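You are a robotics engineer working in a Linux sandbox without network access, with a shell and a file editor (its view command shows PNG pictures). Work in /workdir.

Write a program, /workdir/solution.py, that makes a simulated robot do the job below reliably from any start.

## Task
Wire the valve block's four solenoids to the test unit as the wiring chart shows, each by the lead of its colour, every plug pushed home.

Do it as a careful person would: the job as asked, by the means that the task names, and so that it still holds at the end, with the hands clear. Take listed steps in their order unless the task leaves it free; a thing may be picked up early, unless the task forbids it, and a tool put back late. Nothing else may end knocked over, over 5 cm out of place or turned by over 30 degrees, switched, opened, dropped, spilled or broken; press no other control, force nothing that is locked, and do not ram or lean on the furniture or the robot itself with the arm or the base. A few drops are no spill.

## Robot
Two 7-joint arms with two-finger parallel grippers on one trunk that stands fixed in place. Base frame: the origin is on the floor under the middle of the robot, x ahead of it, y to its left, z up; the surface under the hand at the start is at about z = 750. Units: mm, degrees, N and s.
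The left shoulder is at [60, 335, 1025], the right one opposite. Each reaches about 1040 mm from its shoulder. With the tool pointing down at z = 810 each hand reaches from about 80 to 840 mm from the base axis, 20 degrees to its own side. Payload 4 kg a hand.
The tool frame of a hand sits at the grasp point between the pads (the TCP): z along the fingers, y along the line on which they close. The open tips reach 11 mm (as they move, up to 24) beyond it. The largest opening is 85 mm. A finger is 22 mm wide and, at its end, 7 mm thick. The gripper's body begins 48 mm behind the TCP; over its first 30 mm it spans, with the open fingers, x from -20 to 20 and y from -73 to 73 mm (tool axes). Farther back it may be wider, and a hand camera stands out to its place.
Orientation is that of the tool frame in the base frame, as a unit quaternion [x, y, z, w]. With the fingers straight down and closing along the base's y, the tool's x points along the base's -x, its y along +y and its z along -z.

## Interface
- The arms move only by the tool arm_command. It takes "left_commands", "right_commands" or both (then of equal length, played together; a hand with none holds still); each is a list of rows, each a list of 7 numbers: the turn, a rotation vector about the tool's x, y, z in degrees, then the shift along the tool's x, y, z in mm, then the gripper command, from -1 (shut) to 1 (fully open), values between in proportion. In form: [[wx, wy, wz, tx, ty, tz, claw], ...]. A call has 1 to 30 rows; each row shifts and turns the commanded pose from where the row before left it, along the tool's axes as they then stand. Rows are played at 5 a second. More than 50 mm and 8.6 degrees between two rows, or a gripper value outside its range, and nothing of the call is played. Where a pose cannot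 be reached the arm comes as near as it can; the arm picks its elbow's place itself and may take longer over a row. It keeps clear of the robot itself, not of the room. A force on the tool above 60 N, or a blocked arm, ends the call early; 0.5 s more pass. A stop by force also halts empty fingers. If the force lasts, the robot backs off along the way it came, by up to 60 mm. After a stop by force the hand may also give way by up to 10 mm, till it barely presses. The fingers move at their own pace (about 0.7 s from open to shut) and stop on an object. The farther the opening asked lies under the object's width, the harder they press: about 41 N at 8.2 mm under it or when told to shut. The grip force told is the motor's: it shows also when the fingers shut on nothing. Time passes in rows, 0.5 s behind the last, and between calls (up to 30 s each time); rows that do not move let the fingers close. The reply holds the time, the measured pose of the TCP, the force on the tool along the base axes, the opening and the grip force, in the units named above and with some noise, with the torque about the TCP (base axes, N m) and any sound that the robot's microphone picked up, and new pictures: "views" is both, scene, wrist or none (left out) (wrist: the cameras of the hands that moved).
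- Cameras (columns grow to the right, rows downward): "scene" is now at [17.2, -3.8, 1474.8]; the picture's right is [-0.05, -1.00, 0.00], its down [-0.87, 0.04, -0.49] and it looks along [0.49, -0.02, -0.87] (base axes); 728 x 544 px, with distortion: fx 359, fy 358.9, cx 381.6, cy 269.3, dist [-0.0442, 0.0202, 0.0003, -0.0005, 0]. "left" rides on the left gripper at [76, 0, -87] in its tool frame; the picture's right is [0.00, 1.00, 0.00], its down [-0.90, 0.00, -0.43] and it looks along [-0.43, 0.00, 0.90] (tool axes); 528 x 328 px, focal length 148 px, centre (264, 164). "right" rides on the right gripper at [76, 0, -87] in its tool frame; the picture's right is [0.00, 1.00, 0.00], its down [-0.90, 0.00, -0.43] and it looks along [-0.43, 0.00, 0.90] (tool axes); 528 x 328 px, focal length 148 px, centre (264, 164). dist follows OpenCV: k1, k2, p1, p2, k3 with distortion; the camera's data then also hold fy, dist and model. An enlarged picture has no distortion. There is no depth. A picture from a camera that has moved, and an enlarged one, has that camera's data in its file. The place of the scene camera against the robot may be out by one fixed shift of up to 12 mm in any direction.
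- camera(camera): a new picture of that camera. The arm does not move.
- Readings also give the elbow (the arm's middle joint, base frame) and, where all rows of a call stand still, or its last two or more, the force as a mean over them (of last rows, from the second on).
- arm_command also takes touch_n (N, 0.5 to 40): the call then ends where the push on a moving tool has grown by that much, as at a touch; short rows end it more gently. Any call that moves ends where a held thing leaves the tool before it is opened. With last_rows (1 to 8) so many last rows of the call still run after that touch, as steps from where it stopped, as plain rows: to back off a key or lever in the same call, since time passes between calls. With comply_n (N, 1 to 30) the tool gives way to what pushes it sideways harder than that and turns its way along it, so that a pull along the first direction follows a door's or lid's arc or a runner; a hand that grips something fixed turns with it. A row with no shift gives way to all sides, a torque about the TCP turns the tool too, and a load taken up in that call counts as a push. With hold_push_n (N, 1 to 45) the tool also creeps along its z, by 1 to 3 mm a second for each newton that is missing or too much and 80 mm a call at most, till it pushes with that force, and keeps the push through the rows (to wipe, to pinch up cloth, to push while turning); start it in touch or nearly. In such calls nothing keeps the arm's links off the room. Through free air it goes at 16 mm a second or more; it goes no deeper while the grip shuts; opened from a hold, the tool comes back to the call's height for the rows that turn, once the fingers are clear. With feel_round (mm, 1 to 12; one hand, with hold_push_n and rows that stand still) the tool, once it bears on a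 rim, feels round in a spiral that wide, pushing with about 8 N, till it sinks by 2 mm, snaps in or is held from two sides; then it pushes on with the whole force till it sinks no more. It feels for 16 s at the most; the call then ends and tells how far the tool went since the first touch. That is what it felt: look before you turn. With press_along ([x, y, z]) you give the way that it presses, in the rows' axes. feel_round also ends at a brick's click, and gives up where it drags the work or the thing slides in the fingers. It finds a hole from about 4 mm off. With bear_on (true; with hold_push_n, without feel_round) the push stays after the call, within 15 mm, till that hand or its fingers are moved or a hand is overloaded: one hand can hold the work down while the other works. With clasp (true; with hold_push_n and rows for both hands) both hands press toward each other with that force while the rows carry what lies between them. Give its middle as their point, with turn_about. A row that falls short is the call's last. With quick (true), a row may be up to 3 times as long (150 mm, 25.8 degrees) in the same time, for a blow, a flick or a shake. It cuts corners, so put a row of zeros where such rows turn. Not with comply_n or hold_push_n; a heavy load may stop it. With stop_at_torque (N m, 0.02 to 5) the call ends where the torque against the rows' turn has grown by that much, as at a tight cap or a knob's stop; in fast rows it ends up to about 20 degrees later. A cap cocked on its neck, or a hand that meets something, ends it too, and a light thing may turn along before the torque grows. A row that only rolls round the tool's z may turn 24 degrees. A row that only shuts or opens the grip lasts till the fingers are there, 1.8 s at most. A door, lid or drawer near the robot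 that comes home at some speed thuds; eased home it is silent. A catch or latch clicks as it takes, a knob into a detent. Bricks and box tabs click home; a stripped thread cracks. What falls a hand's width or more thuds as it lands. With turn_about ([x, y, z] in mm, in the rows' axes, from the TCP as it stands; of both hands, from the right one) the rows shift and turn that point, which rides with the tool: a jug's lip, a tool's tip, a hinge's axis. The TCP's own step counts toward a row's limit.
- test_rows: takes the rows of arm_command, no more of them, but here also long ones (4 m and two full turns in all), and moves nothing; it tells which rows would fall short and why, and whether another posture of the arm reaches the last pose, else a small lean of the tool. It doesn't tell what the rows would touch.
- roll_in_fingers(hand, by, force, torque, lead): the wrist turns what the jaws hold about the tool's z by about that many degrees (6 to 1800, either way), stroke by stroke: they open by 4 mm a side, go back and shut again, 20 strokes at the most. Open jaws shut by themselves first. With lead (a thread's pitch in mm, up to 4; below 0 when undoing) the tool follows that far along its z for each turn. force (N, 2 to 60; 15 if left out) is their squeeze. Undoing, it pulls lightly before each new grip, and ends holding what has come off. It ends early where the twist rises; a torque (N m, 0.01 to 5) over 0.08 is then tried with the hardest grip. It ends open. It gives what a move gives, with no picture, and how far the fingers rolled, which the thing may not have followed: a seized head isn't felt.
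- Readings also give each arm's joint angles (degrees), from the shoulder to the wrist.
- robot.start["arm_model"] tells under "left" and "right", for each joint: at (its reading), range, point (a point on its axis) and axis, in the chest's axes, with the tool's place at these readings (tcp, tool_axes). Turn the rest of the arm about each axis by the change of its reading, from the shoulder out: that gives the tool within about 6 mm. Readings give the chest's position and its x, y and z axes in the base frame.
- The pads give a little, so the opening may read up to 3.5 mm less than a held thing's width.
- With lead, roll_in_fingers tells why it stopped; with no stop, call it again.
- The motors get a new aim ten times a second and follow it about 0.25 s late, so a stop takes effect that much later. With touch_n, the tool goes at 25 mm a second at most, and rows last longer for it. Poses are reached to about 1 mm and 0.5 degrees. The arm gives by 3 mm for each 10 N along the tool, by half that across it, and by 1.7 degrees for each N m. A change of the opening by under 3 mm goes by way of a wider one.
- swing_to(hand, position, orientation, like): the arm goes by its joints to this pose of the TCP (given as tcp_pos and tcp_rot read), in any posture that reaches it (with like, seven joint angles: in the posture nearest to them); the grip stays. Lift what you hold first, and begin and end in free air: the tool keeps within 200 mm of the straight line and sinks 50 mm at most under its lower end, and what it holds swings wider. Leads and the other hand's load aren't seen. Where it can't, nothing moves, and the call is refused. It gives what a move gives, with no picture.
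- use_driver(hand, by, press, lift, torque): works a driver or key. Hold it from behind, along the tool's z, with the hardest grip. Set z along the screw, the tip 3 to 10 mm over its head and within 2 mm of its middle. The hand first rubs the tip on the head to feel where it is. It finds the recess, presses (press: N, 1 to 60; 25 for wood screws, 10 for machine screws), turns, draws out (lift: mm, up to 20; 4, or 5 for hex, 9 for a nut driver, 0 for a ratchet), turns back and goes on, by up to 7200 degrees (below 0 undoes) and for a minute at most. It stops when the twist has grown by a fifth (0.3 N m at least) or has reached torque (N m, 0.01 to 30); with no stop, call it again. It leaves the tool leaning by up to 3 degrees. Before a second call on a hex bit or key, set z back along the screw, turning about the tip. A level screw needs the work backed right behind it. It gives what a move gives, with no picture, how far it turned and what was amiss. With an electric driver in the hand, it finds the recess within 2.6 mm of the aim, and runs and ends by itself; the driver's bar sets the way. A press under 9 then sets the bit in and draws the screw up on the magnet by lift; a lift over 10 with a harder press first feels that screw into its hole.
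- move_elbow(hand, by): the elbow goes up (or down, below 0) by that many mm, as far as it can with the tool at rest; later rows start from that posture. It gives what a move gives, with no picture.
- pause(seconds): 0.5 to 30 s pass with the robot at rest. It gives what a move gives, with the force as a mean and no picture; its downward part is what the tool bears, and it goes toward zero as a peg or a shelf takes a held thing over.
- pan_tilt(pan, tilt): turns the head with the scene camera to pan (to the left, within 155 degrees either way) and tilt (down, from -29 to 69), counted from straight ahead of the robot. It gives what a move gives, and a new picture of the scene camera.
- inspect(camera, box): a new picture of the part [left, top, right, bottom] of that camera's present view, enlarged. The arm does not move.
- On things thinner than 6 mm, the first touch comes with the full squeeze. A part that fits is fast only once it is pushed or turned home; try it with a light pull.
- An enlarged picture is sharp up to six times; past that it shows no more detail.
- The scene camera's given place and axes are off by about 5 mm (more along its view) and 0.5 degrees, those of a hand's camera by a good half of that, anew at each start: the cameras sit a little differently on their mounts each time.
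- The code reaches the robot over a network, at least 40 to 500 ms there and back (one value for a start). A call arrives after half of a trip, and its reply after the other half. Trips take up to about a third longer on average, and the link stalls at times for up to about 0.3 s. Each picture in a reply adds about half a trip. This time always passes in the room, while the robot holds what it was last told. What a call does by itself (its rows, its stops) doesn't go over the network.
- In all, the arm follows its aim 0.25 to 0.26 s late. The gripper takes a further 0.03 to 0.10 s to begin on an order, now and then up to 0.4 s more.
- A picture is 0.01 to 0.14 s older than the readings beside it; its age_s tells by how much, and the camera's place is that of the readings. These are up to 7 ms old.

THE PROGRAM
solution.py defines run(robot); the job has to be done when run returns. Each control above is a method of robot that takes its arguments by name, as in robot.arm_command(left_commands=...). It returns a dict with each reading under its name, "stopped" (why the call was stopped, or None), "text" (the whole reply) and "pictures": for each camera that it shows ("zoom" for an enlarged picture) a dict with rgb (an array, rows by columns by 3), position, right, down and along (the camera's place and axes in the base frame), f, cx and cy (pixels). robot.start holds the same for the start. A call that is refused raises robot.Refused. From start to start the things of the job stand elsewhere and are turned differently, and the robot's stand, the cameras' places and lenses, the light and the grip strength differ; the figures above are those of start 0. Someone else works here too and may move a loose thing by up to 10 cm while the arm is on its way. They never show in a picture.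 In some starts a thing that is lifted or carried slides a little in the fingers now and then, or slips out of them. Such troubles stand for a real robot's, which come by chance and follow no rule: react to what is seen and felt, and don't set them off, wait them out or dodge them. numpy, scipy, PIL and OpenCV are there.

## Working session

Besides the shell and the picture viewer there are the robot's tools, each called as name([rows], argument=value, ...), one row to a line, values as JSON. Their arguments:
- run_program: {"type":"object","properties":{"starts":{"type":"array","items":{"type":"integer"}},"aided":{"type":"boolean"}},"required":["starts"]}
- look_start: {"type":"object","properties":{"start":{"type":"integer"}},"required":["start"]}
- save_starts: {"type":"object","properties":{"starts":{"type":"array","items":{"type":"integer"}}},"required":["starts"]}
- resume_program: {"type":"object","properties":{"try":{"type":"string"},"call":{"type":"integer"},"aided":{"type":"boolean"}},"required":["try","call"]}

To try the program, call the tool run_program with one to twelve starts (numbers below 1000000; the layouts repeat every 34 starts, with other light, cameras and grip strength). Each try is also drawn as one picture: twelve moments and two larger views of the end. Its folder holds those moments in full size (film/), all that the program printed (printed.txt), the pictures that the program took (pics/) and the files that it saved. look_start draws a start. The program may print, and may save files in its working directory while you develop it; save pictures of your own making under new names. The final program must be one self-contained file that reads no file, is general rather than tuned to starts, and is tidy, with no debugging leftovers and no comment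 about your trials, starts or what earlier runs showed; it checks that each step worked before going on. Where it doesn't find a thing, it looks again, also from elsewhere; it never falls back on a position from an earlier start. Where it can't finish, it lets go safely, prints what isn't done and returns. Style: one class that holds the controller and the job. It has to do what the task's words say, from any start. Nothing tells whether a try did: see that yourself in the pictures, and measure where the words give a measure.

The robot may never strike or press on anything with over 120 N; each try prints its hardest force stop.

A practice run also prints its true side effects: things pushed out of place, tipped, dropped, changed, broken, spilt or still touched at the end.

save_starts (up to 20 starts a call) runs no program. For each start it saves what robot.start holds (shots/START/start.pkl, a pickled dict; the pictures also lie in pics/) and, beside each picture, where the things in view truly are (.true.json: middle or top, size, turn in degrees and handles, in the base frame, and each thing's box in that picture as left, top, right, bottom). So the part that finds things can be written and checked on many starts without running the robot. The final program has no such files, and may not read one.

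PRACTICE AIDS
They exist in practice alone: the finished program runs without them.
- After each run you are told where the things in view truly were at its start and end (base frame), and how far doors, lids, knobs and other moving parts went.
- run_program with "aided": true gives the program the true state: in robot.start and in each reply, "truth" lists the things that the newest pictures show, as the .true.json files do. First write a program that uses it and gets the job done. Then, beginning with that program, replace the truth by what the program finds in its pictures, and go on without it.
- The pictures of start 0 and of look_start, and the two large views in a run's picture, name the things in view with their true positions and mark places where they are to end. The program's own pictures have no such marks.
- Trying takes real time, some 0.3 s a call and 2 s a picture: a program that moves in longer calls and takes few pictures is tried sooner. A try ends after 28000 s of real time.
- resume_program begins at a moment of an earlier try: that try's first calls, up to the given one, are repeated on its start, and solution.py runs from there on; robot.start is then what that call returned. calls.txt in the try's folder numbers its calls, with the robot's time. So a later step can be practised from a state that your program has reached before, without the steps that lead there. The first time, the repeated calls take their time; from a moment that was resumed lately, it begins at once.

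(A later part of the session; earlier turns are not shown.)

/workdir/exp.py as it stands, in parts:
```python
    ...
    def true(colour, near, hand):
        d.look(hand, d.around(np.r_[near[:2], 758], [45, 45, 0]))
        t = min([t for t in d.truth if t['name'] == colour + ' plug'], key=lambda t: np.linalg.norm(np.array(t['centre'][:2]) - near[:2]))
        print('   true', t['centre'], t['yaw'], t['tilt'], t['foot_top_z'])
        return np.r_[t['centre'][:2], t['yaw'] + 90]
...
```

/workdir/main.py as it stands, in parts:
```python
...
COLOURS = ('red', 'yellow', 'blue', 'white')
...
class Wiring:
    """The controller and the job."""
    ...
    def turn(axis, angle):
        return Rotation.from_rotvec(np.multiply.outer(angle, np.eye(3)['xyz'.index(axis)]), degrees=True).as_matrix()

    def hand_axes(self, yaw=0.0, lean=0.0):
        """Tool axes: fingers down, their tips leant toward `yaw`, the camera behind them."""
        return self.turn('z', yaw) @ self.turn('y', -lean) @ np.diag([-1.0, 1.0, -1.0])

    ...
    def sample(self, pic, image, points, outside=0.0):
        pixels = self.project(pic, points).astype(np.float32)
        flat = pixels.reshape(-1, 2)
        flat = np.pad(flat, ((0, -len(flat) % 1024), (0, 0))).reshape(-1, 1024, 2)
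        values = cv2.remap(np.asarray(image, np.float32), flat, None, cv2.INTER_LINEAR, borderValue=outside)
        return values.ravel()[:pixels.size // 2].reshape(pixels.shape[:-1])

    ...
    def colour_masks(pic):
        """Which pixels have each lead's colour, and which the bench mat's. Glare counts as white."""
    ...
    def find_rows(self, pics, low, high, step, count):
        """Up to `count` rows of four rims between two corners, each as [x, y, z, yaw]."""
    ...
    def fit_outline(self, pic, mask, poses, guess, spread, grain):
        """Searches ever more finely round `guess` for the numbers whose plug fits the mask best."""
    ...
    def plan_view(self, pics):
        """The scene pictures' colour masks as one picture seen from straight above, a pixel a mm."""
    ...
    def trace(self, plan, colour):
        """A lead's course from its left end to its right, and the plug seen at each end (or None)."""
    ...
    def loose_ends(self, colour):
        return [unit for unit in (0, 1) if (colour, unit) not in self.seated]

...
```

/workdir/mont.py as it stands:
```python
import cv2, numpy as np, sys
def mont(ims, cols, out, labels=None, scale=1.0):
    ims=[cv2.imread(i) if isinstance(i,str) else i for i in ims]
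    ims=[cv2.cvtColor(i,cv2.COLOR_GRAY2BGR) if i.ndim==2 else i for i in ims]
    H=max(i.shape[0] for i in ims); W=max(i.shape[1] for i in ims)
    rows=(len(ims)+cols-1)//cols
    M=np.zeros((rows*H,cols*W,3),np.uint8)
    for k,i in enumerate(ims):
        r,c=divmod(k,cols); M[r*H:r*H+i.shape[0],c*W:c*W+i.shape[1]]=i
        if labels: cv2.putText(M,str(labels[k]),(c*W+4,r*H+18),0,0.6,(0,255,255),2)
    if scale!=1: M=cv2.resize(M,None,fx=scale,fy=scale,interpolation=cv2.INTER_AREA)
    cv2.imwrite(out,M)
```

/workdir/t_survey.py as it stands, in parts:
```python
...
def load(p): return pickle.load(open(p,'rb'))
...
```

View /workdir/v/b.png

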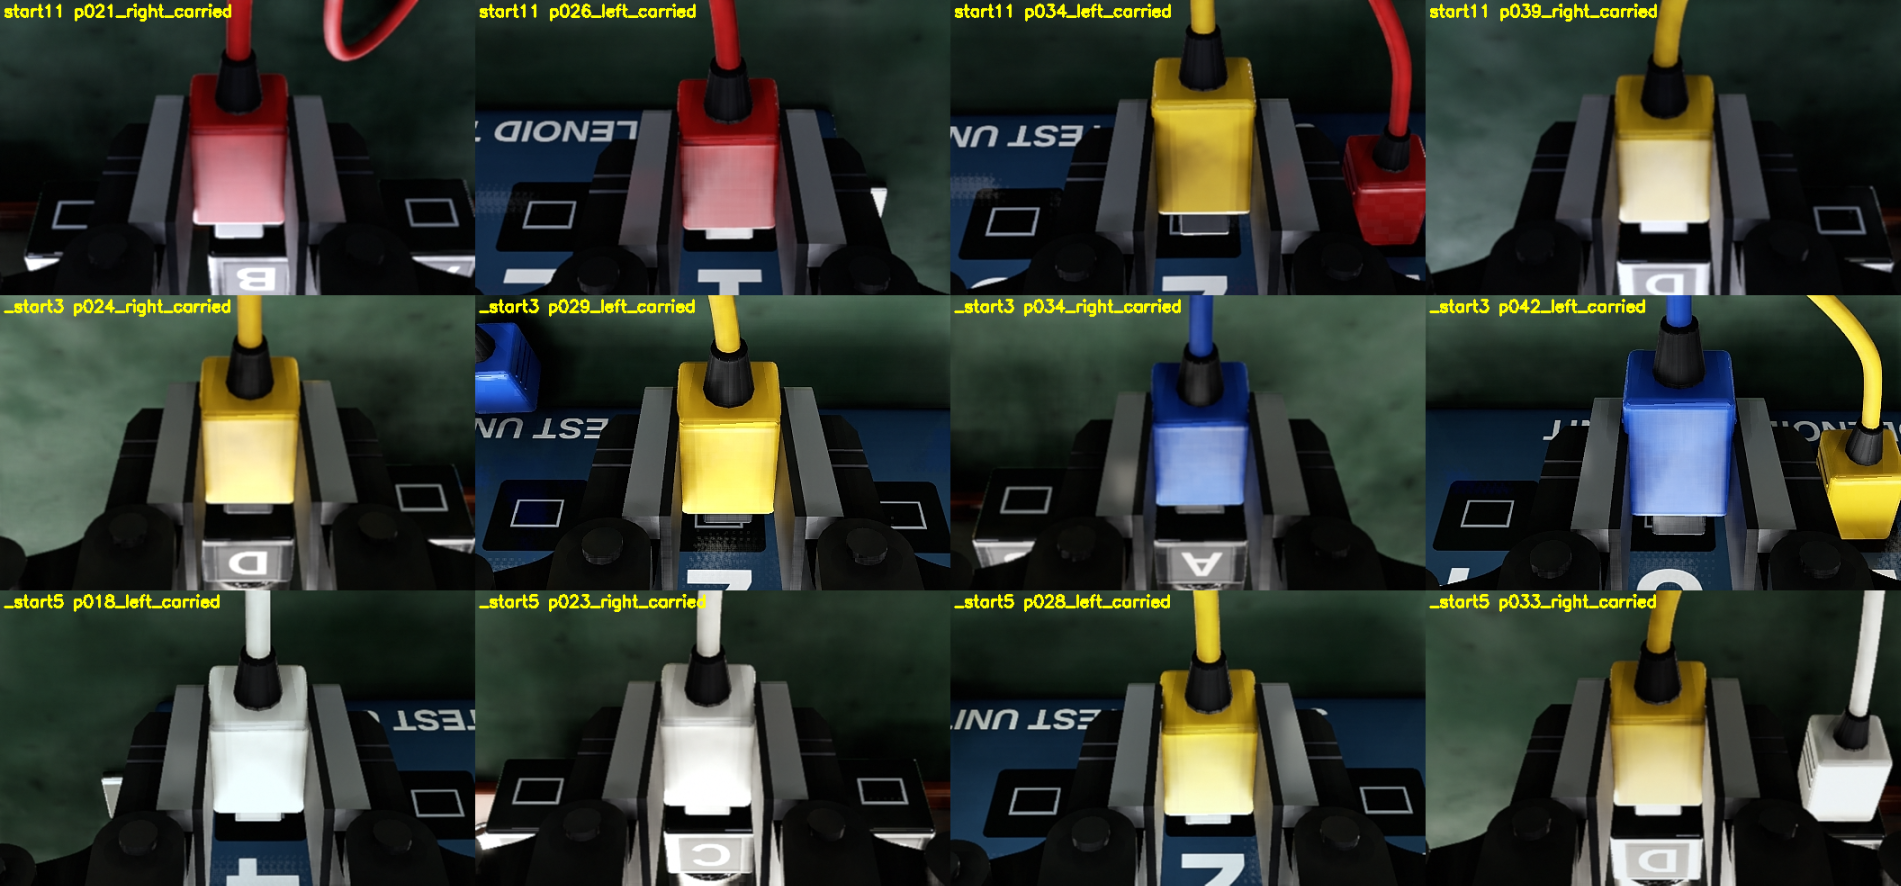

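```bash
cd /workdir && cat > t_hand.py <<'E'
import pickle, glob, re, time, sys, numpy as np, cv2
from types import SimpleNamespace
from main import *
w=Wiring(SimpleNamespace(start=pickle.load(open('shots/0/start.pkl','rb'))))
def cases():
    for D in sorted(glob.glob('runs/00[78]_start*')):
        for f in sorted(glob.glob(D+'/*_carried.pkl')+glob.glob(D+'/*_grasp.pkl')):
            p=pickle.load(open(f,'rb')); hand=f.split('_')[-2]
            place,axes=p['pose'][hand]
            T=[t for t in p['truth'] if t['name'].endswith(' plug')]
            t=min(T,key=lambda t:np.linalg.norm(t['centre']-place-axes[:,2]*20))
            yield f,p,hand,t
def fit(p,hand,colour):
    place,axes=p['pose'][hand]
    frame=axes@w.hand_axes(0,14).T; middle=place+axes@[-2,0,21]
    masks=w.colour_masks(p)
    val=p['rgb'].max(2)/255.
    def poses(tr): return middle+np.c_[tr[:,0],tr[:,3],tr[:,1]]@frame.T, frame@w.turn('y',tr[:,2])
    return middle,frame,masks,poses
if __name__=='__main__':
  R=[]
  for f,p,hand,t in cases():
    colour=t['name'].split()[0]
    middle,frame,masks,poses=fit(p,hand,colour)
    m=masks[colour]|masks['white']
    t0=time.time()
    g,s=w.fit_outline(p,m,poses,(0,0,0,0),(7,7,18,1),0.4)
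    tr=frame.T@(t['centre']-middle)
    tp=t['tilt']-90-np.degrees(np.arcsin(frame[2,0]))*-1
    R.append(np.r_[g[0]-tr[0],g[1]-tr[2],g[2]+tp])
    print(f[5:-4],colour[0],'fit',g.round(1),'true',tr.round(1),round(tp,1),round(s,2),round(time.time()-t0,1))
  R=np.array(R); print(np.median(R,0),np.median(abs(R-np.median(R,0)),0)*1.5,R.std(0))
E
python3 t_hand.py | tail -45
```

```text
008_start11/p048_left_grasp b fit [ 7.8 -1.7 24.3  1. ] true [-1.3  0.3  0.1] 0.3 0.45 0.3
008_start11/p049_left_carried b fit [  2.5   7.6 -22.6   0.8] true [-0.6  0.   0.3] 0.4 0.33 0.3
008_start11/p053_left_grasp w fit [ 8.2 -2.1 25.4  0.6] true [-0.6 -0.2  0.1] 0.1 0.48 0.3
008_start11/p054_left_carried w fit [ 2.5  2.  20.2  0.6] true [-0.7 -0.5  0.1] 2.0 0.34 0.3
008_start11/p058_right_grasp w fit [ 8.3 -2.  24.5  0.1] true [ 0.  -0.  -0.2] 0.1 0.68 0.3
008_start11/p059_right_carried w fit [  2.9   7.6 -21.6  -0.8] true [-0.6  0.3  0.2] 4.4 0.33 0.3
008_start2/p017_left_grasp w fit [ 7.4 -5.  25.5 -1. ] true [-0.7  0.2 -3.2] 0.1 0.71 0.3
008_start2/p018_left_carried w fit [ 5.4 -3.3 26.4  1.2] true [-0.5 -0.1 -3.2] 0.0 0.54 0.3
008_start2/p022_right_grasp w fit [ 4.4 -2.9 27.   0.5] true [-1.9  0.6 -2.6] 0.1 0.62 0.4
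008_start2/p023_right_carried w fit [ 7.1 -4.3 19.6  0.8] true [-2.3 -0.2 -2.6] 0.1 0.42 0.4
008_start2/p030_right_grasp r fit [-4.7  4.  12.1  0.5] true [-0.4 -0.2  0.4] 0.2 0.51 0.4
008_start2/p031_right_carried r fit [ 5.3  1.7 21.8  0.6] true [-1.2  0.4  0.4] 0.0 0.34 0.4
008_start2/p035_left_grasp r fit [ 5.3 -0.2 25.2 -0.6] true [-1.5 -0.5  0.4] 0.1 0.45 0.3
008_start2/p036_left_carried r fit [ 7.4 -1.  22.2  0.8] true [-1.8  0.2  0.5] 0.0 0.46 0.3
008_start2/p040_left_grasp y fit [ 9.4 -2.7 24.7 -0.8] true [-1.7 -0.2  0.6] -0.1 0.58 0.3
008_start2/p041_left_carried y fit [ 8.2 -1.5 23.9  0.7] true [-2.2 -0.1  1.2] 0.0 0.43 0.3
008_start2/p045_right_grasp y fit [ 8.2 -2.6 25.2 -0. ] true [-2.1 -0.2  1.2] 0.3 0.72 0.4
008_start2/p046_right_carried y fit [ 4.9  2.2 23.3  1.4] true [-2.1  0.4  1.5] 0.4 0.51 0.4
008_start2/p050_left_grasp b fit [-0.4  4.1 27.7 -1.1] true [-0.1 -0.1  0.3] 0.0 0.56 0.3
008_start2/p051_left_carried b fit [  6.2   5.1 -27.7   1.1] true [-0.2 -0.3 -0.1] 0.0 0.43 0.3
008_start2/p055_right_grasp b fit [ 1.4  3.4 18.3 -0. ] true [-0.7 -0.5 -3. ] -0.9 0.33 0.3
008_start2/p056_right_carried b fit [  3.1   9.6 -16.7   1.5] true [-0.2  0.3 -2.8] -0.9 0.28 0.3
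008_start3/p023_right_grasp y fit [-1.4  5.7 28.3 -1.1] true [-2.  -0.2  0.1] 0.1 0.52 0.3
008_start3/p024_right_carried y fit [-1.8  5.7 29.  -0.4] true [-2.1 -0.2 -0.6] 0.1 0.65 0.3
008_start3/p028_left_grasp y fit [ 9.3 -2.8 24.7  1. ] true [-2.9 -0.2 -0. ] 0.2 0.53 0.3
008_start3/p029_left_carried y fit [-7.4  4.8 13.4 -0.4] true [-2.  -0.6  0.6] -1.2 0.33 0.3
008_start3/p033_right_grasp b fit [-0.   1.9 29.7 -0.3] true [-1.2 -0.3 -2.9] -2.8 0.58 0.2
008_start3/p034_right_carried b fit [ 3.8 -0.6 28.6 -0.6] true [-0.9  0.1 -3. ] -2.9 0.43 0.2
008_start3/p041_left_grasp b fit [-8.   5.3 24.2  0.7] true [-8.9  0.2  1. ] 6.6 0.58 0.3
008_start3/p042_left_carried b fit [-9.9  2.6  6.3  0.9] true [-8.   0.5  1.7] 7.0 0.49 0.3
008_start3/p046_left_grasp b fit [-8.4  3.1  9.6  0.9] true [-4.6  0.1 -0.7] 4.4 0.61 0.3
008_start3/p047_left_carried b fit [ 3.5 -2.  18.5  0.9] true [-4.9 -0.3 -1.3] 4.3 0.27 0.3
008_start3/p051_left_grasp w fit [ 7.6 -1.3 25.8  1.3] true [-2.6 -0.3  0.1] -0.2 0.62 0.3
008_start3/p052_left_carried w fit [-6.9  4.3 13.9  1. ] true [-1.9  0.1  0.3] -0.2 0.34 0.3
008_start3/p056_right_grasp w fit [ 3.1  1.3 26.2 -0.7] true [-2.8 -0.1 -0.2] -0.1 0.6 0.3
008_start3/p057_right_carried w fit [ 5.7 -0.2 20.2 -0.4] true [-3.5 -0.1  0.3] 0.4 0.25 0.3
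008_start6/p023_left_grasp y fit [ 8.4 -3.2 25.2  0.4] true [-0.1  0.   0.1] 0.4 0.69 0.3
008_start6/p024_left_carried y fit [ 9.  -1.5 23.7 -1. ] true [ 0.4  0.2 -0.2] 0.7 0.55 0.3
008_start6/p028_right_grasp y fit [ 3.4 -2.8 26.1  0.3] true [-3.2  0.2 -3.2] 1.0 0.6 0.3
008_start6/p029_right_carried y fit [ 1.3 -1.2 26.9  0.1] true [-2.8  0.4 -3. ] 0.8 0.43 0.3
008_start6/p033_right_grasp w fit [ 2.1  0.5 25.9  0. ] true [-4.2  0.2 -0. ] 0.2 0.52 0.3
008_start6/p034_right_carried w fit [ 4.8 -0.2 21.2 -0.4] true [-4.4  0.1  0.4] -0.2 0.27 0.3
008_start6/p041_left_grasp w fit [11.2 -7.7 25.5 -0.4] true [-0.3 -0.  -2.7] 0.1 0.25 0.3
008_start6/p042_left_carried w fit [ 7.9 -4.2 19.7 -0.8] true [-0.4 -0.4 -2.3] 1.5 0.42 0.3
[ 6.10458607  0.75818915 24.38769134] [3.97150083 3.20008259 3.83758006] [ 4.17235447  3.4270907  13.20345856]
```

```bash
cd /workdir && ls runs/008_start11 | head -80 | tr '\n' ' '; ls runs/008_start11/film | tr '\n' ' '; python3 - <<'E'
import glob,pickle,cv2
from mont import mont
ims=[]
for D in ('runs/008_start11','runs/008_start2','runs/007_start5'):
    fs=sorted(glob.glob(D+'/*scene_survey.pkl'))[-2:]
    for f in fs: ims.append(pickle.load(open(f,'rb'))['rgb'][...,::-1].copy())
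print([i.shape for i in ims])
mont(ims,2,'v/b.png',None,0.8)
E
```

```text
calls.txt film film.png log.txt p001_scene.pkl p002_scene.pkl p003_left.pkl p004_right.pkl p005_left.pkl p006_right.pkl p007_left.pkl p008_right.pkl p009_left.pkl p010_right.pkl p011_left.pkl p012_right.pkl p013_scene.pkl p014_scene_survey.pkl p015_scene_survey.pkl p016_left.pkl p017_scene_survey.pkl p018_scene_survey.pkl p019_right_pick.pkl p020_right_grasp.pkl p021_right_carried.pkl p022_scene_survey.pkl p023_scene_survey.pkl p024_left_pick.pkl p025_left_grasp.pkl p026_left_carried.pkl p027_scene_survey.pkl p028_scene_survey.pkl p029_right.pkl p030_scene_survey.pkl p031_scene_survey.pkl p032_left_pick.pkl p033_left_grasp.pkl p034_left_carried.pkl p035_scene_survey.pkl p036_scene_survey.pkl p037_right_pick.pkl p038_right_grasp.pkl p039_right_carried.pkl p040_scene_survey.pkl p041_scene_survey.pkl p042_right_pick.pkl p043_right_grasp.pkl p044_right_carried.pkl p045_scene_survey.pkl p046_scene_survey.pkl p047_left_pick.pkl p048_left_grasp.pkl p049_left_carried.pkl p050_scene_survey.pkl p051_scene_survey.pkl p052_left_pick.pkl p053_left_grasp.pkl p054_left_carried.pkl p055_scene_survey.pkl p056_scene_survey.pkl p057_right_pick.pkl p058_right_grasp.pkl p059_right_carried.pkl p060_scene_survey.pkl p061_scene_survey.pkl pics plan015.png plan018.png plan023.png plan028.png plan031.png plan036.png plan041.png plan046.png plan051.png plan056.png plan061.png printed.txt solution.py 00_0s.png 01_23s.png 02_42s.png 03_68s.png 04_95s.png 05_132s.png 06_162s.png 07_213s.png 08_265s.png 09_346s.png 10_409s.png 11_494s.png [(543, 728, 3), (543, 728, 3), (543, 728, 3), (543, 728, 3), (543, 728, 3), (543, 728, 3)]
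```

View /workdir/v/b.png

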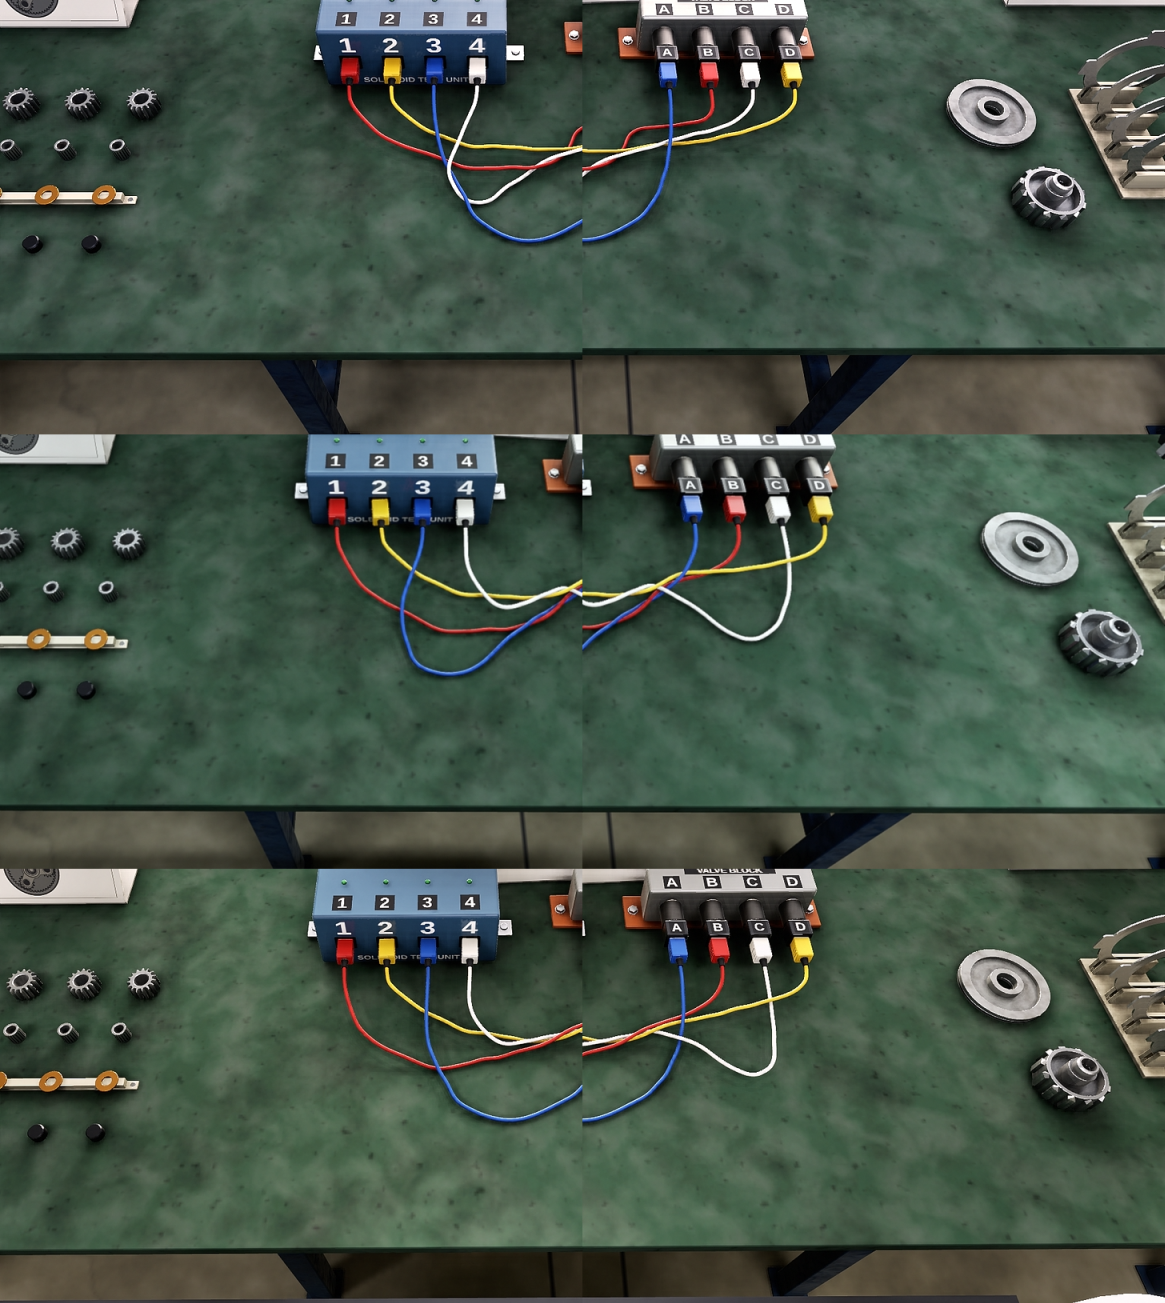

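```bash
cd /workdir && cat > t_reg.py <<'E'
import pickle, glob, sys, numpy as np, cv2, re
from types import SimpleNamespace
from multiprocessing import Pool
from main import *
start=pickle.load(open('shots/0/start.pkl','rb'))
def surveys(pattern):
    out=[]
    for D in sorted(sum((glob.glob(p) for p in pattern.split(',')),[])):
        last=None
        for f in sorted(glob.glob(D+'/plan*.png')):
            n=int(f[-7:-4]); fs=[f'{D}/p{k:03d}_scene_survey.pkl' for k in (n-1,n)]
            try: pics=[pickle.load(open(x,'rb')) for x in fs]
            except FileNotFoundError: continue
            T={(t['name'],tuple(t['centre'])):t for p in pics for t in (p['truth'] or []) if t['name'].endswith(' plug')}
            key=np.array(sorted([k[1] for k in T])) if T else None
            if last is not None and key is not None and last.shape==key.shape and abs(last-key).max()<2: continue
            last=key; out.append((fs,list(T.values())))
    return out
def setup(fs):
    pics=[pickle.load(open(x,'rb')) for x in fs]
    w=Wiring(SimpleNamespace(start=start)); p=pics[-1]
    w.units,w.table,w.seated,w.chart=p['units'],p['table'],set(p['seated']),p['chart']
    return w,pics
def one(a):
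    fs,T=a; w,pics=setup(fs)
    plan=w.plan_view(pics); bad=[]; n=0
    for c in COLOURS:
        L=w.trace(plan,c)
        if L is None: bad.append(c+' NONE'); continue
        for u in w.loose_ends(c):
            p=L.plugs[u]; n+=1
            if p is None: bad.append(f'{c}{u} none'); continue
            TT=[t for t in T if t['name'].startswith(c)]
            if not TT: continue
            t=min(TT,key=lambda t:np.hypot(*(p[:2]-t['centre'][:2])))
            e=np.r_[p[:2]-t['centre'][:2],(p[2]-t['yaw']-90+180)%360-180]
            if np.hypot(*e[:2])>6 or abs(e[2])>15: bad.append(f"{c}{u} {e.round().astype(int).tolist()} z{t['centre'][2]:.0f}")
    return fs[1][5:-17],n,bad
if __name__=='__main__':
    S=surveys(sys.argv[1])
    with Pool(8) as P: R=P.map(one,S)
    for f,n,bad in R:
        if bad: print(f,bad)
    print(len(R),'surveys',sum(r[1] for r in R),'plugs',sum(len(r[2]) for r in R),'bad')
E
nproc; time OMP_NUM_THREADS=1 python3 t_reg.py 'runs/00[78]_start*'
cat > t_seat.py <<'E'
from t_reg import *
R={}
for fs,T in surveys(sys.argv[1]):
    w,pics=setup(fs)
    for end in sorted(w.seated):
        home,frame=w.home(*end)
        pic=pics[int(home[1]<(w.units[0][0][1]+w.units[1][0][1])/2)]
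        masks=w.colour_masks(pic)
        t=min(T,key=lambda t:np.linalg.norm(home-t['centre']))
        out=[]
        for m in (masks[end[0]],masks[end[0]]|masks['white']):
            g,s=w.fit_outline(pic,m,lambda tr:(home+np.c_[tr,0*tr[:,0]]@frame.T,np.tile(frame,(len(tr),1,1))),(-3,0),(6,2),0.8)
            out+=[g[0],s]
        R.setdefault(end+(bool(np.linalg.norm(home-t['centre'])<5),),[]).append(out)
for k,v in sorted(R.items()):
    v=np.array(v); print(k,len(v),v.min(0).round(2),v.max(0).round(2))
E
python3 t_seat.py 'runs/00[78]_start*'
```

```text
2
008_start1/p036 ['white1 [1, 0, -177] z759']
008_start1/p041 ['white1 [2, -1, -179] z758']
008_start2/p033 ['blue1 [-3, -4, 28] z758']
008_start3/p018 ['yellow1 none', 'white0 [-16, -131, -48] z758']
008_start3/p021 ['white0 [-32, -136, -68] z758']
008_start3/p026 ['white0 [-32, -136, -68] z758']
008_start3/p031 ['blue0 [-8, 0, -7] z760']
008_start3/p036 ['blue0 none']
008_start6/p015 ['red0 none']
008_start6/p026 ['blue0 none']
008_start6/p031 ['white1 [5, -4, -4] z758']
008_start6/p050 ['blue1 [7, -4, 5] z759']
63 surveys 318 plugs 13 bad
('blue', 0, True) 13 [ 0.1   0.39 -2.13  0.2 ] [2.3  0.56 0.77 0.53]
('blue', 1, True) 15 [-0.26  0.3   0.57  0.58] [2.3  0.68 1.84 0.77]
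('red', 0, True) 18 [1.38 0.47 1.37 0.47] [2.41 0.76 2.1  0.76]
('red', 1, True) 19 [0.06 0.48 1.06 0.62] [1.94 0.64 1.92 0.7 ]
('white', 0, True) 27 [0.7  0.58 0.7  0.58] [2.16 0.71 2.16 0.71]
('white', 1, True) 24 [-0.05  0.52 -0.05  0.52] [1.93 0.76 1.93 0.76]
('yellow', 0, False) 5 [ -8.9    0.   -11.87  -0.04] [-8.9   0.    6.1   0.03]
('yellow', 0, True) 32 [1.02 0.49 1.02 0.51] [2.3  0.79 2.05 0.79]
('yellow', 1, False) 5 [ 3.9   0.   -5.84  0.01] [ 3.9   0.   -5.46  0.02]
('yellow', 1, True) 28 [-0.5   0.21  1.05  0.69] [2.3  0.67 2.3  0.75]
real	1m20.748s
user	2m32.170s
sys	0m5.182s
```

```bash
cd /workdir && cat > t_crop2.py <<'E'
from t_reg import *
from mont import mont
ims=[];lab=[]
def crop(run,n,x,y,half=70):
    D=glob.glob(f'runs/{run}')[0]
    fs=[f'{D}/p{k:03d}_scene_survey.pkl' for k in (n-1,n)]
    w,pics=setup(fs); plan=w.plan_view(pics)
    g=np.mgrid[half:-half:420j,half:-half:420j]
    pts=np.stack([g[0]+x,g[1]+y,0*g[0]+752],-1)
    pic=pics[int(y<(w.units[0][0][1]+w.units[1][0][1])/2)]
    im=np.stack([w.sample(pic,pic['rgb'][...,k],pts) for k in (2,1,0)],-1).astype(np.uint8)
    m=np.zeros_like(im)
    for c,bgr in zip(COLOURS,((0,0,255),(0,255,255),(255,80,0),(255,255,255))): m[w.sample(plan,plan['masks'][c],pts)>.5]=bgr
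    for c in COLOURS:
        L=w.trace(plan,c)
        if L:
            q=((np.array([x+half,y+half])-L.line)*420/(2*half))[:,::-1]
            cv2.polylines(m,[q.astype(np.int32)],False,(255,0,255))
    ims.append(np.vstack([im,m])); lab.append(f'{run} {n}')
for a in sys.argv[1:]:
    r,*v=a.split(':'); crop(r,*map(int,v))
mont(ims,5,'v/b.png',lab,0.85)
E
grep -A0 'SURVEY plan0\(36\)' runs/008_start1/log.txt; grep 'SURVEY plan0\(18\|36\)' runs/008_start3/log.txt;  grep 'SURVEY plan0\(15\|26\)' runs/008_start6/log.txt
```

```text
SURVEY plan036 red L510 [285, 320, 99] [314, -172, -95] | yellow L535 - - | blue L250 [449, -2, 58] - | white L160 [457, -53, 26] [423, -178, -119]
SURVEY plan018 red L510 [280, 187, 85] [245, -310, -94] | yellow L540 [366, 75, 90] - | blue L535 [435, 25, 33] [425, -260, -3] | white L400 [441, 23, 29] [386, -340, -91]
SURVEY plan036 red L510 [280, 187, 84] [245, -310, -95] | yellow L540 - - | blue L550 - - | white L515 [456, 156, 79] [386, -341, -91]
SURVEY plan015 red L525 - [385, -311, -97] | yellow L510 [332, 325, 84] [281, -167, -96] | blue L505 [409, 197, 109] [516, -282, -80] | white L515 [498, 302, 93] [521, -193, -87]
SURVEY plan026 red L515 [409, 139, 42] [385, -312, -84] | yellow L535 - [283, -164, -94] | blue L535 - [497, -251, -41] | white L510 [416, 111, 47] [461, -194, 3]
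```

```bash
cd /workdir && python3 t_crop2.py 008_start1:36:440:-150 008_start3:18:445:50 008_start3:36:430:40 008_start6:15:500:170 008_start6:26:420:130
```

```text
(no output)
```

View /workdir/v/b.png

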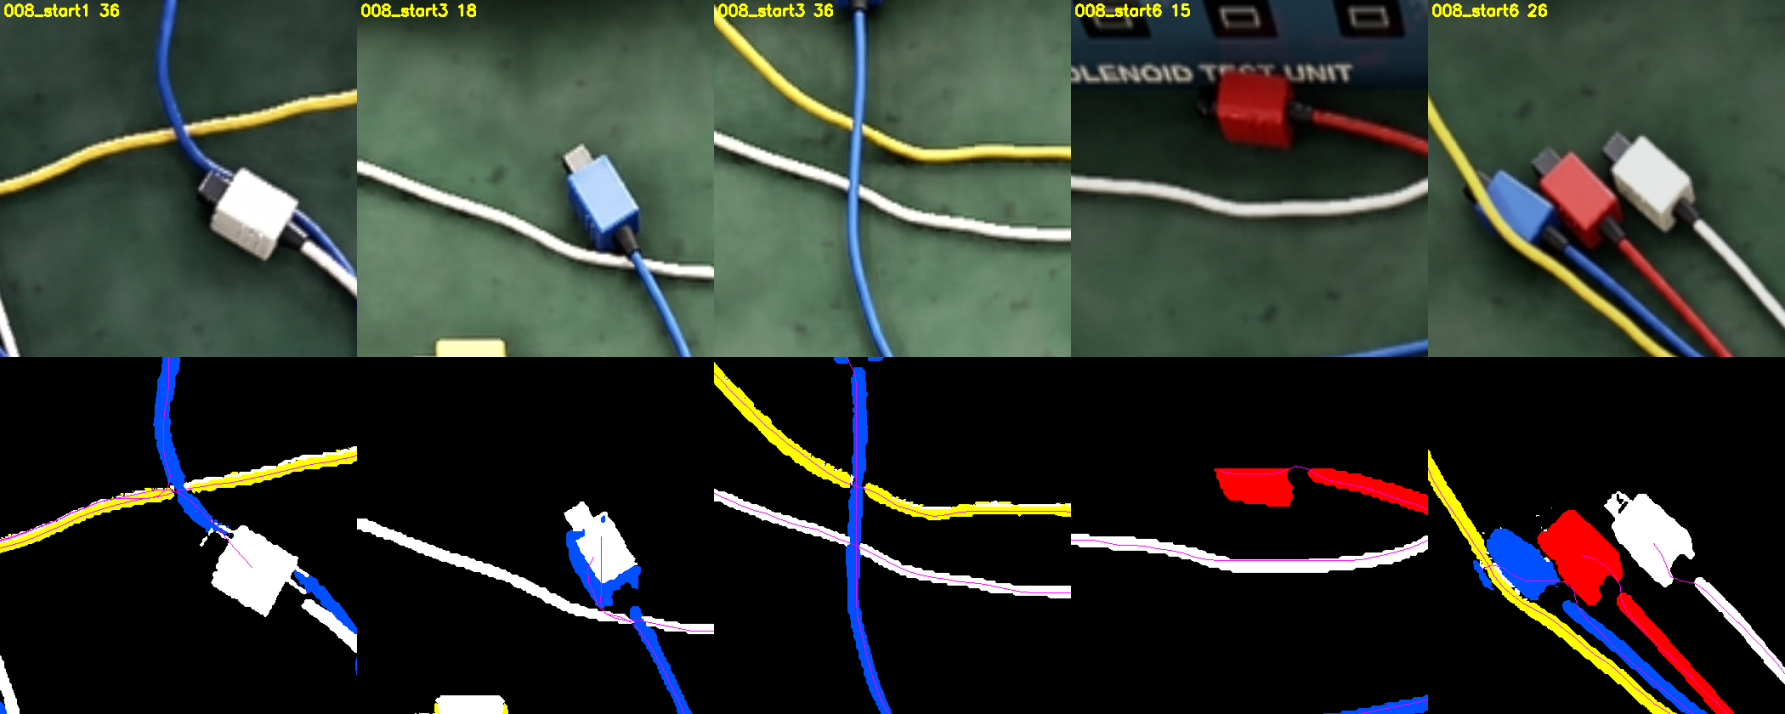

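```bash
cd /workdir && cat > t_colstat.py <<'E'
from t_reg import *
import json
def hsv(px):
    return cv2.cvtColor(np.median(px,0).astype(np.float32)[None,None]/255,cv2.COLOR_RGB2HSV)[0,0]
def px(w,pic,pts):
    return np.stack([w.sample(pic,pic['rgb'][...,k],pts,np.nan) for k in range(3)],-1).reshape(-1,3)
def stat(w,pics,T,R):
    for pic in pics:
        for t in T:
            if t['centre'][2]>765: continue
            pts=np.array(t['centre'])+[0,0,8]+np.random.uniform(-4,4,(30,3))*[1,1,0]
            v=px(w,pic,pts)
            if not np.isnan(v).any(): R.setdefault(t['name'][0],[]).append(hsv(v))
        m,a=w.units[0]
        v=px(w,pic,m+np.random.uniform([0,-95,-40],[0,95,-32],(200,3))); v=v[~np.isnan(v).any(1)]
        if len(v)>100: R.setdefault('unit',[]).append(hsv(v))
        v=px(w,pic,m+np.random.uniform([-300,-250,-41],[-50,100,-41],(200,3))); v=v[~np.isnan(v).any(1)]
        R.setdefault('mat',[]).append(hsv(v))
def show(name,R):
    print(name,' | '.join(f"{k} h{((np.array(v)[:,0]+30)%360-30).min():.0f}-{((np.array(v)[:,0]+30)%360-30).max():.0f} s{np.array(v)[:,1].min():.2f}-{np.array(v)[:,1].max():.2f} v{np.array(v)[:,2].min():.2f}" for k,v in sorted(R.items())))
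for D in sorted(glob.glob('runs/00[78]_start*')):
    R={}
    for fs,T in surveys(D):
        w,pics=setup(fs); stat(w,pics,T,R)
    if R: show(D[5:],R)
for s in range(10):
    D=f'runs/005_start{s}/'; w=Wiring(SimpleNamespace(start=start))
    pics=[pickle.load(open(D+n,'rb')) for n in ('benchL.pkl','benchR.pkl')]
    rows=sorted(w.find_rows(pics,(420,-480),(700,380),1.0,2),key=lambda r:-r[1])
    w.units=[(r[:3],w.turn('z',r[3])) for r in rows]
    T=[t for t in json.load(open(f'shots/{s}/pics/000_scene.true.json'))['things'] if 'plug' in t['name']]
    R={}; stat(w,pics,T,R); show(s,R)
E
python3 t_colstat.py
```

```text
007_start5 b h216-217 s0.66-0.69 v0.88 | mat h112-128 s0.21-0.26 v0.33 | r h2-2 s0.71-0.75 v0.96 | unit h197-239 s0.28-0.69 v0.08 | w h-13--12 s0.02-0.02 v0.99 | y h56-57 s0.60-0.62 v0.99
008_start0 b h220-223 s0.65-0.68 v0.87 | mat h138-140 s0.28-0.31 v0.28 | r h0-1 s0.75-0.75 v0.95 | unit h211-212 s0.73-0.74 v0.16 | w h31-137 s0.00-0.02 v1.00 | y h57-58 s0.66-0.68 v1.00
008_start1 b h214-223 s0.65-0.73 v0.83 | mat h144-149 s0.26-0.29 v0.27 | r h0-1 s0.70-0.79 v0.89 | unit h197-207 s0.54-0.65 v0.13 | w h-29-328 s0.00-0.00 v1.00 | y h52-60 s0.61-0.70 v1.00
008_start11 b h217-219 s0.66-0.69 v0.96 | mat h139-147 s0.23-0.28 v0.31 | r h-0-0 s0.70-0.71 v1.00 | unit h211-224 s0.64-0.78 v0.08 | w h-22-323 s0.00-0.00 v1.00 | y h57-60 s0.64-0.65 v1.00
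008_start2 b h217-222 s0.59-0.75 v0.73 | mat h140-147 s0.30-0.33 v0.30 | r h-0-1 s0.68-0.70 v0.85 | unit h207-277 s0.18-0.77 v0.09 | w h187-191 s0.02-0.02 v1.00 | y h54-56 s0.62-0.63 v0.98
008_start3 b h212-220 s0.19-0.85 v0.78 | mat h121-127 s0.22-0.25 v0.46 | r h4-4 s0.55-0.58 v1.00 | unit h188-208 s0.57-0.72 v0.10 | w h54-76 s0.01-0.01 v1.00 | y h60-60 s0.17-0.31 v1.00
008_start6 b h215-218 s0.36-0.67 v0.81 | mat h128-134 s0.25-0.29 v0.32 | r h0-2 s0.53-0.90 v0.60 | unit h176-191 s0.48-0.54 v0.08 | w h51-168 s0.01-0.43 v0.87 | y h48-60 s0.53-0.67 v0.79
0 b h220-223 s0.66-0.73 v0.76 | mat h137-143 s0.29-0.30 v0.28 | r h1-1 s0.75-0.77 v0.85 | unit h210-210 s0.73-0.73 v0.17 | w h40-78 s0.00-0.00 v1.00 | y h57-57 s0.66-0.68 v1.00
1 b h216-223 s0.66-0.72 v0.84 | mat h145-147 s0.28-0.28 v0.28 | r h1-1 s0.70-0.79 v0.89 | unit h207-207 s0.66-0.66 v0.15 | w h-13--10 s0.00-0.00 v1.00 | y h51-60 s0.61-0.70 v1.00
2 b h216-217 s0.59-0.70 v0.90 | mat h144-147 s0.31-0.33 v0.33 | r h0-1 s0.68-0.69 v0.88 | unit h209-209 s0.76-0.76 v0.20 | w h189-191 s0.02-0.02 v1.00 | y h55-55 s0.62-0.63 v0.98
3 b h207-223 s0.78-0.91 v0.19 | mat h120-121 s0.23-0.23 v0.48 | r h3-21 s0.63-0.91 v0.13 | unit h208-208 s0.72-0.72 v0.14 | w h45-113 s0.10-0.31 v0.17 | y h42-43 s0.90-0.94 v0.51
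4 b h224-225 s0.88-0.94 v0.32 | mat h135-136 s0.29-0.29 v0.24 | r h0-3 s0.87-0.95 v0.29 | unit h209-209 s0.73-0.73 v0.12 | w h40-49 s0.07-0.08 v0.56 | y h43-43 s0.89-0.94 v0.58
5 b h127-217 s0.25-0.63 v0.31 | mat h117-123 s0.24-0.24 v0.34 | r h2-117 s0.19-0.72 v0.28 | unit h209-209 s0.67-0.67 v0.15 | w h-8-121 s0.01-0.25 v0.28 | y h55-114 s0.25-0.64 v0.34
6 b h209-225 s0.28-0.54 v0.31 | mat h131-132 s0.26-0.28 v0.32 | r h-0-0 s0.67-0.80 v0.38 | unit h203-203 s0.61-0.61 v0.10 | w h44-158 s0.01-0.09 v0.34 | y h56-60 s0.54-0.66 v0.89
7 b h214-216 s0.61-0.65 v0.87 | mat h107-113 s0.25-0.28 v0.38 | r h2-3 s0.71-0.76 v0.97 | unit h204-204 s0.65-0.65 v0.13 | w h39-55 s0.02-0.08 v0.96 | y h58-58 s0.62-0.65 v0.99
8 b h217-218 s0.65-0.67 v0.91 | mat h108-112 s0.25-0.25 v0.32 | r h2-2 s0.73-0.77 v0.99 | unit h206-206 s0.63-0.63 v0.16 | w h-21-4 s0.00-0.00 v1.00 | y h59-59 s0.60-0.63 v1.00
9 b h221-222 s0.67-0.70 v0.77 | mat h112-114 s0.25-0.25 v0.27 | r h1-1 s0.70-0.76 v0.89 | unit h209-209 s0.68-0.68 v0.14 | w h60-74 s0.00-0.02 v1.00 | y h51-58 s0.63-0.74 v1.00
```

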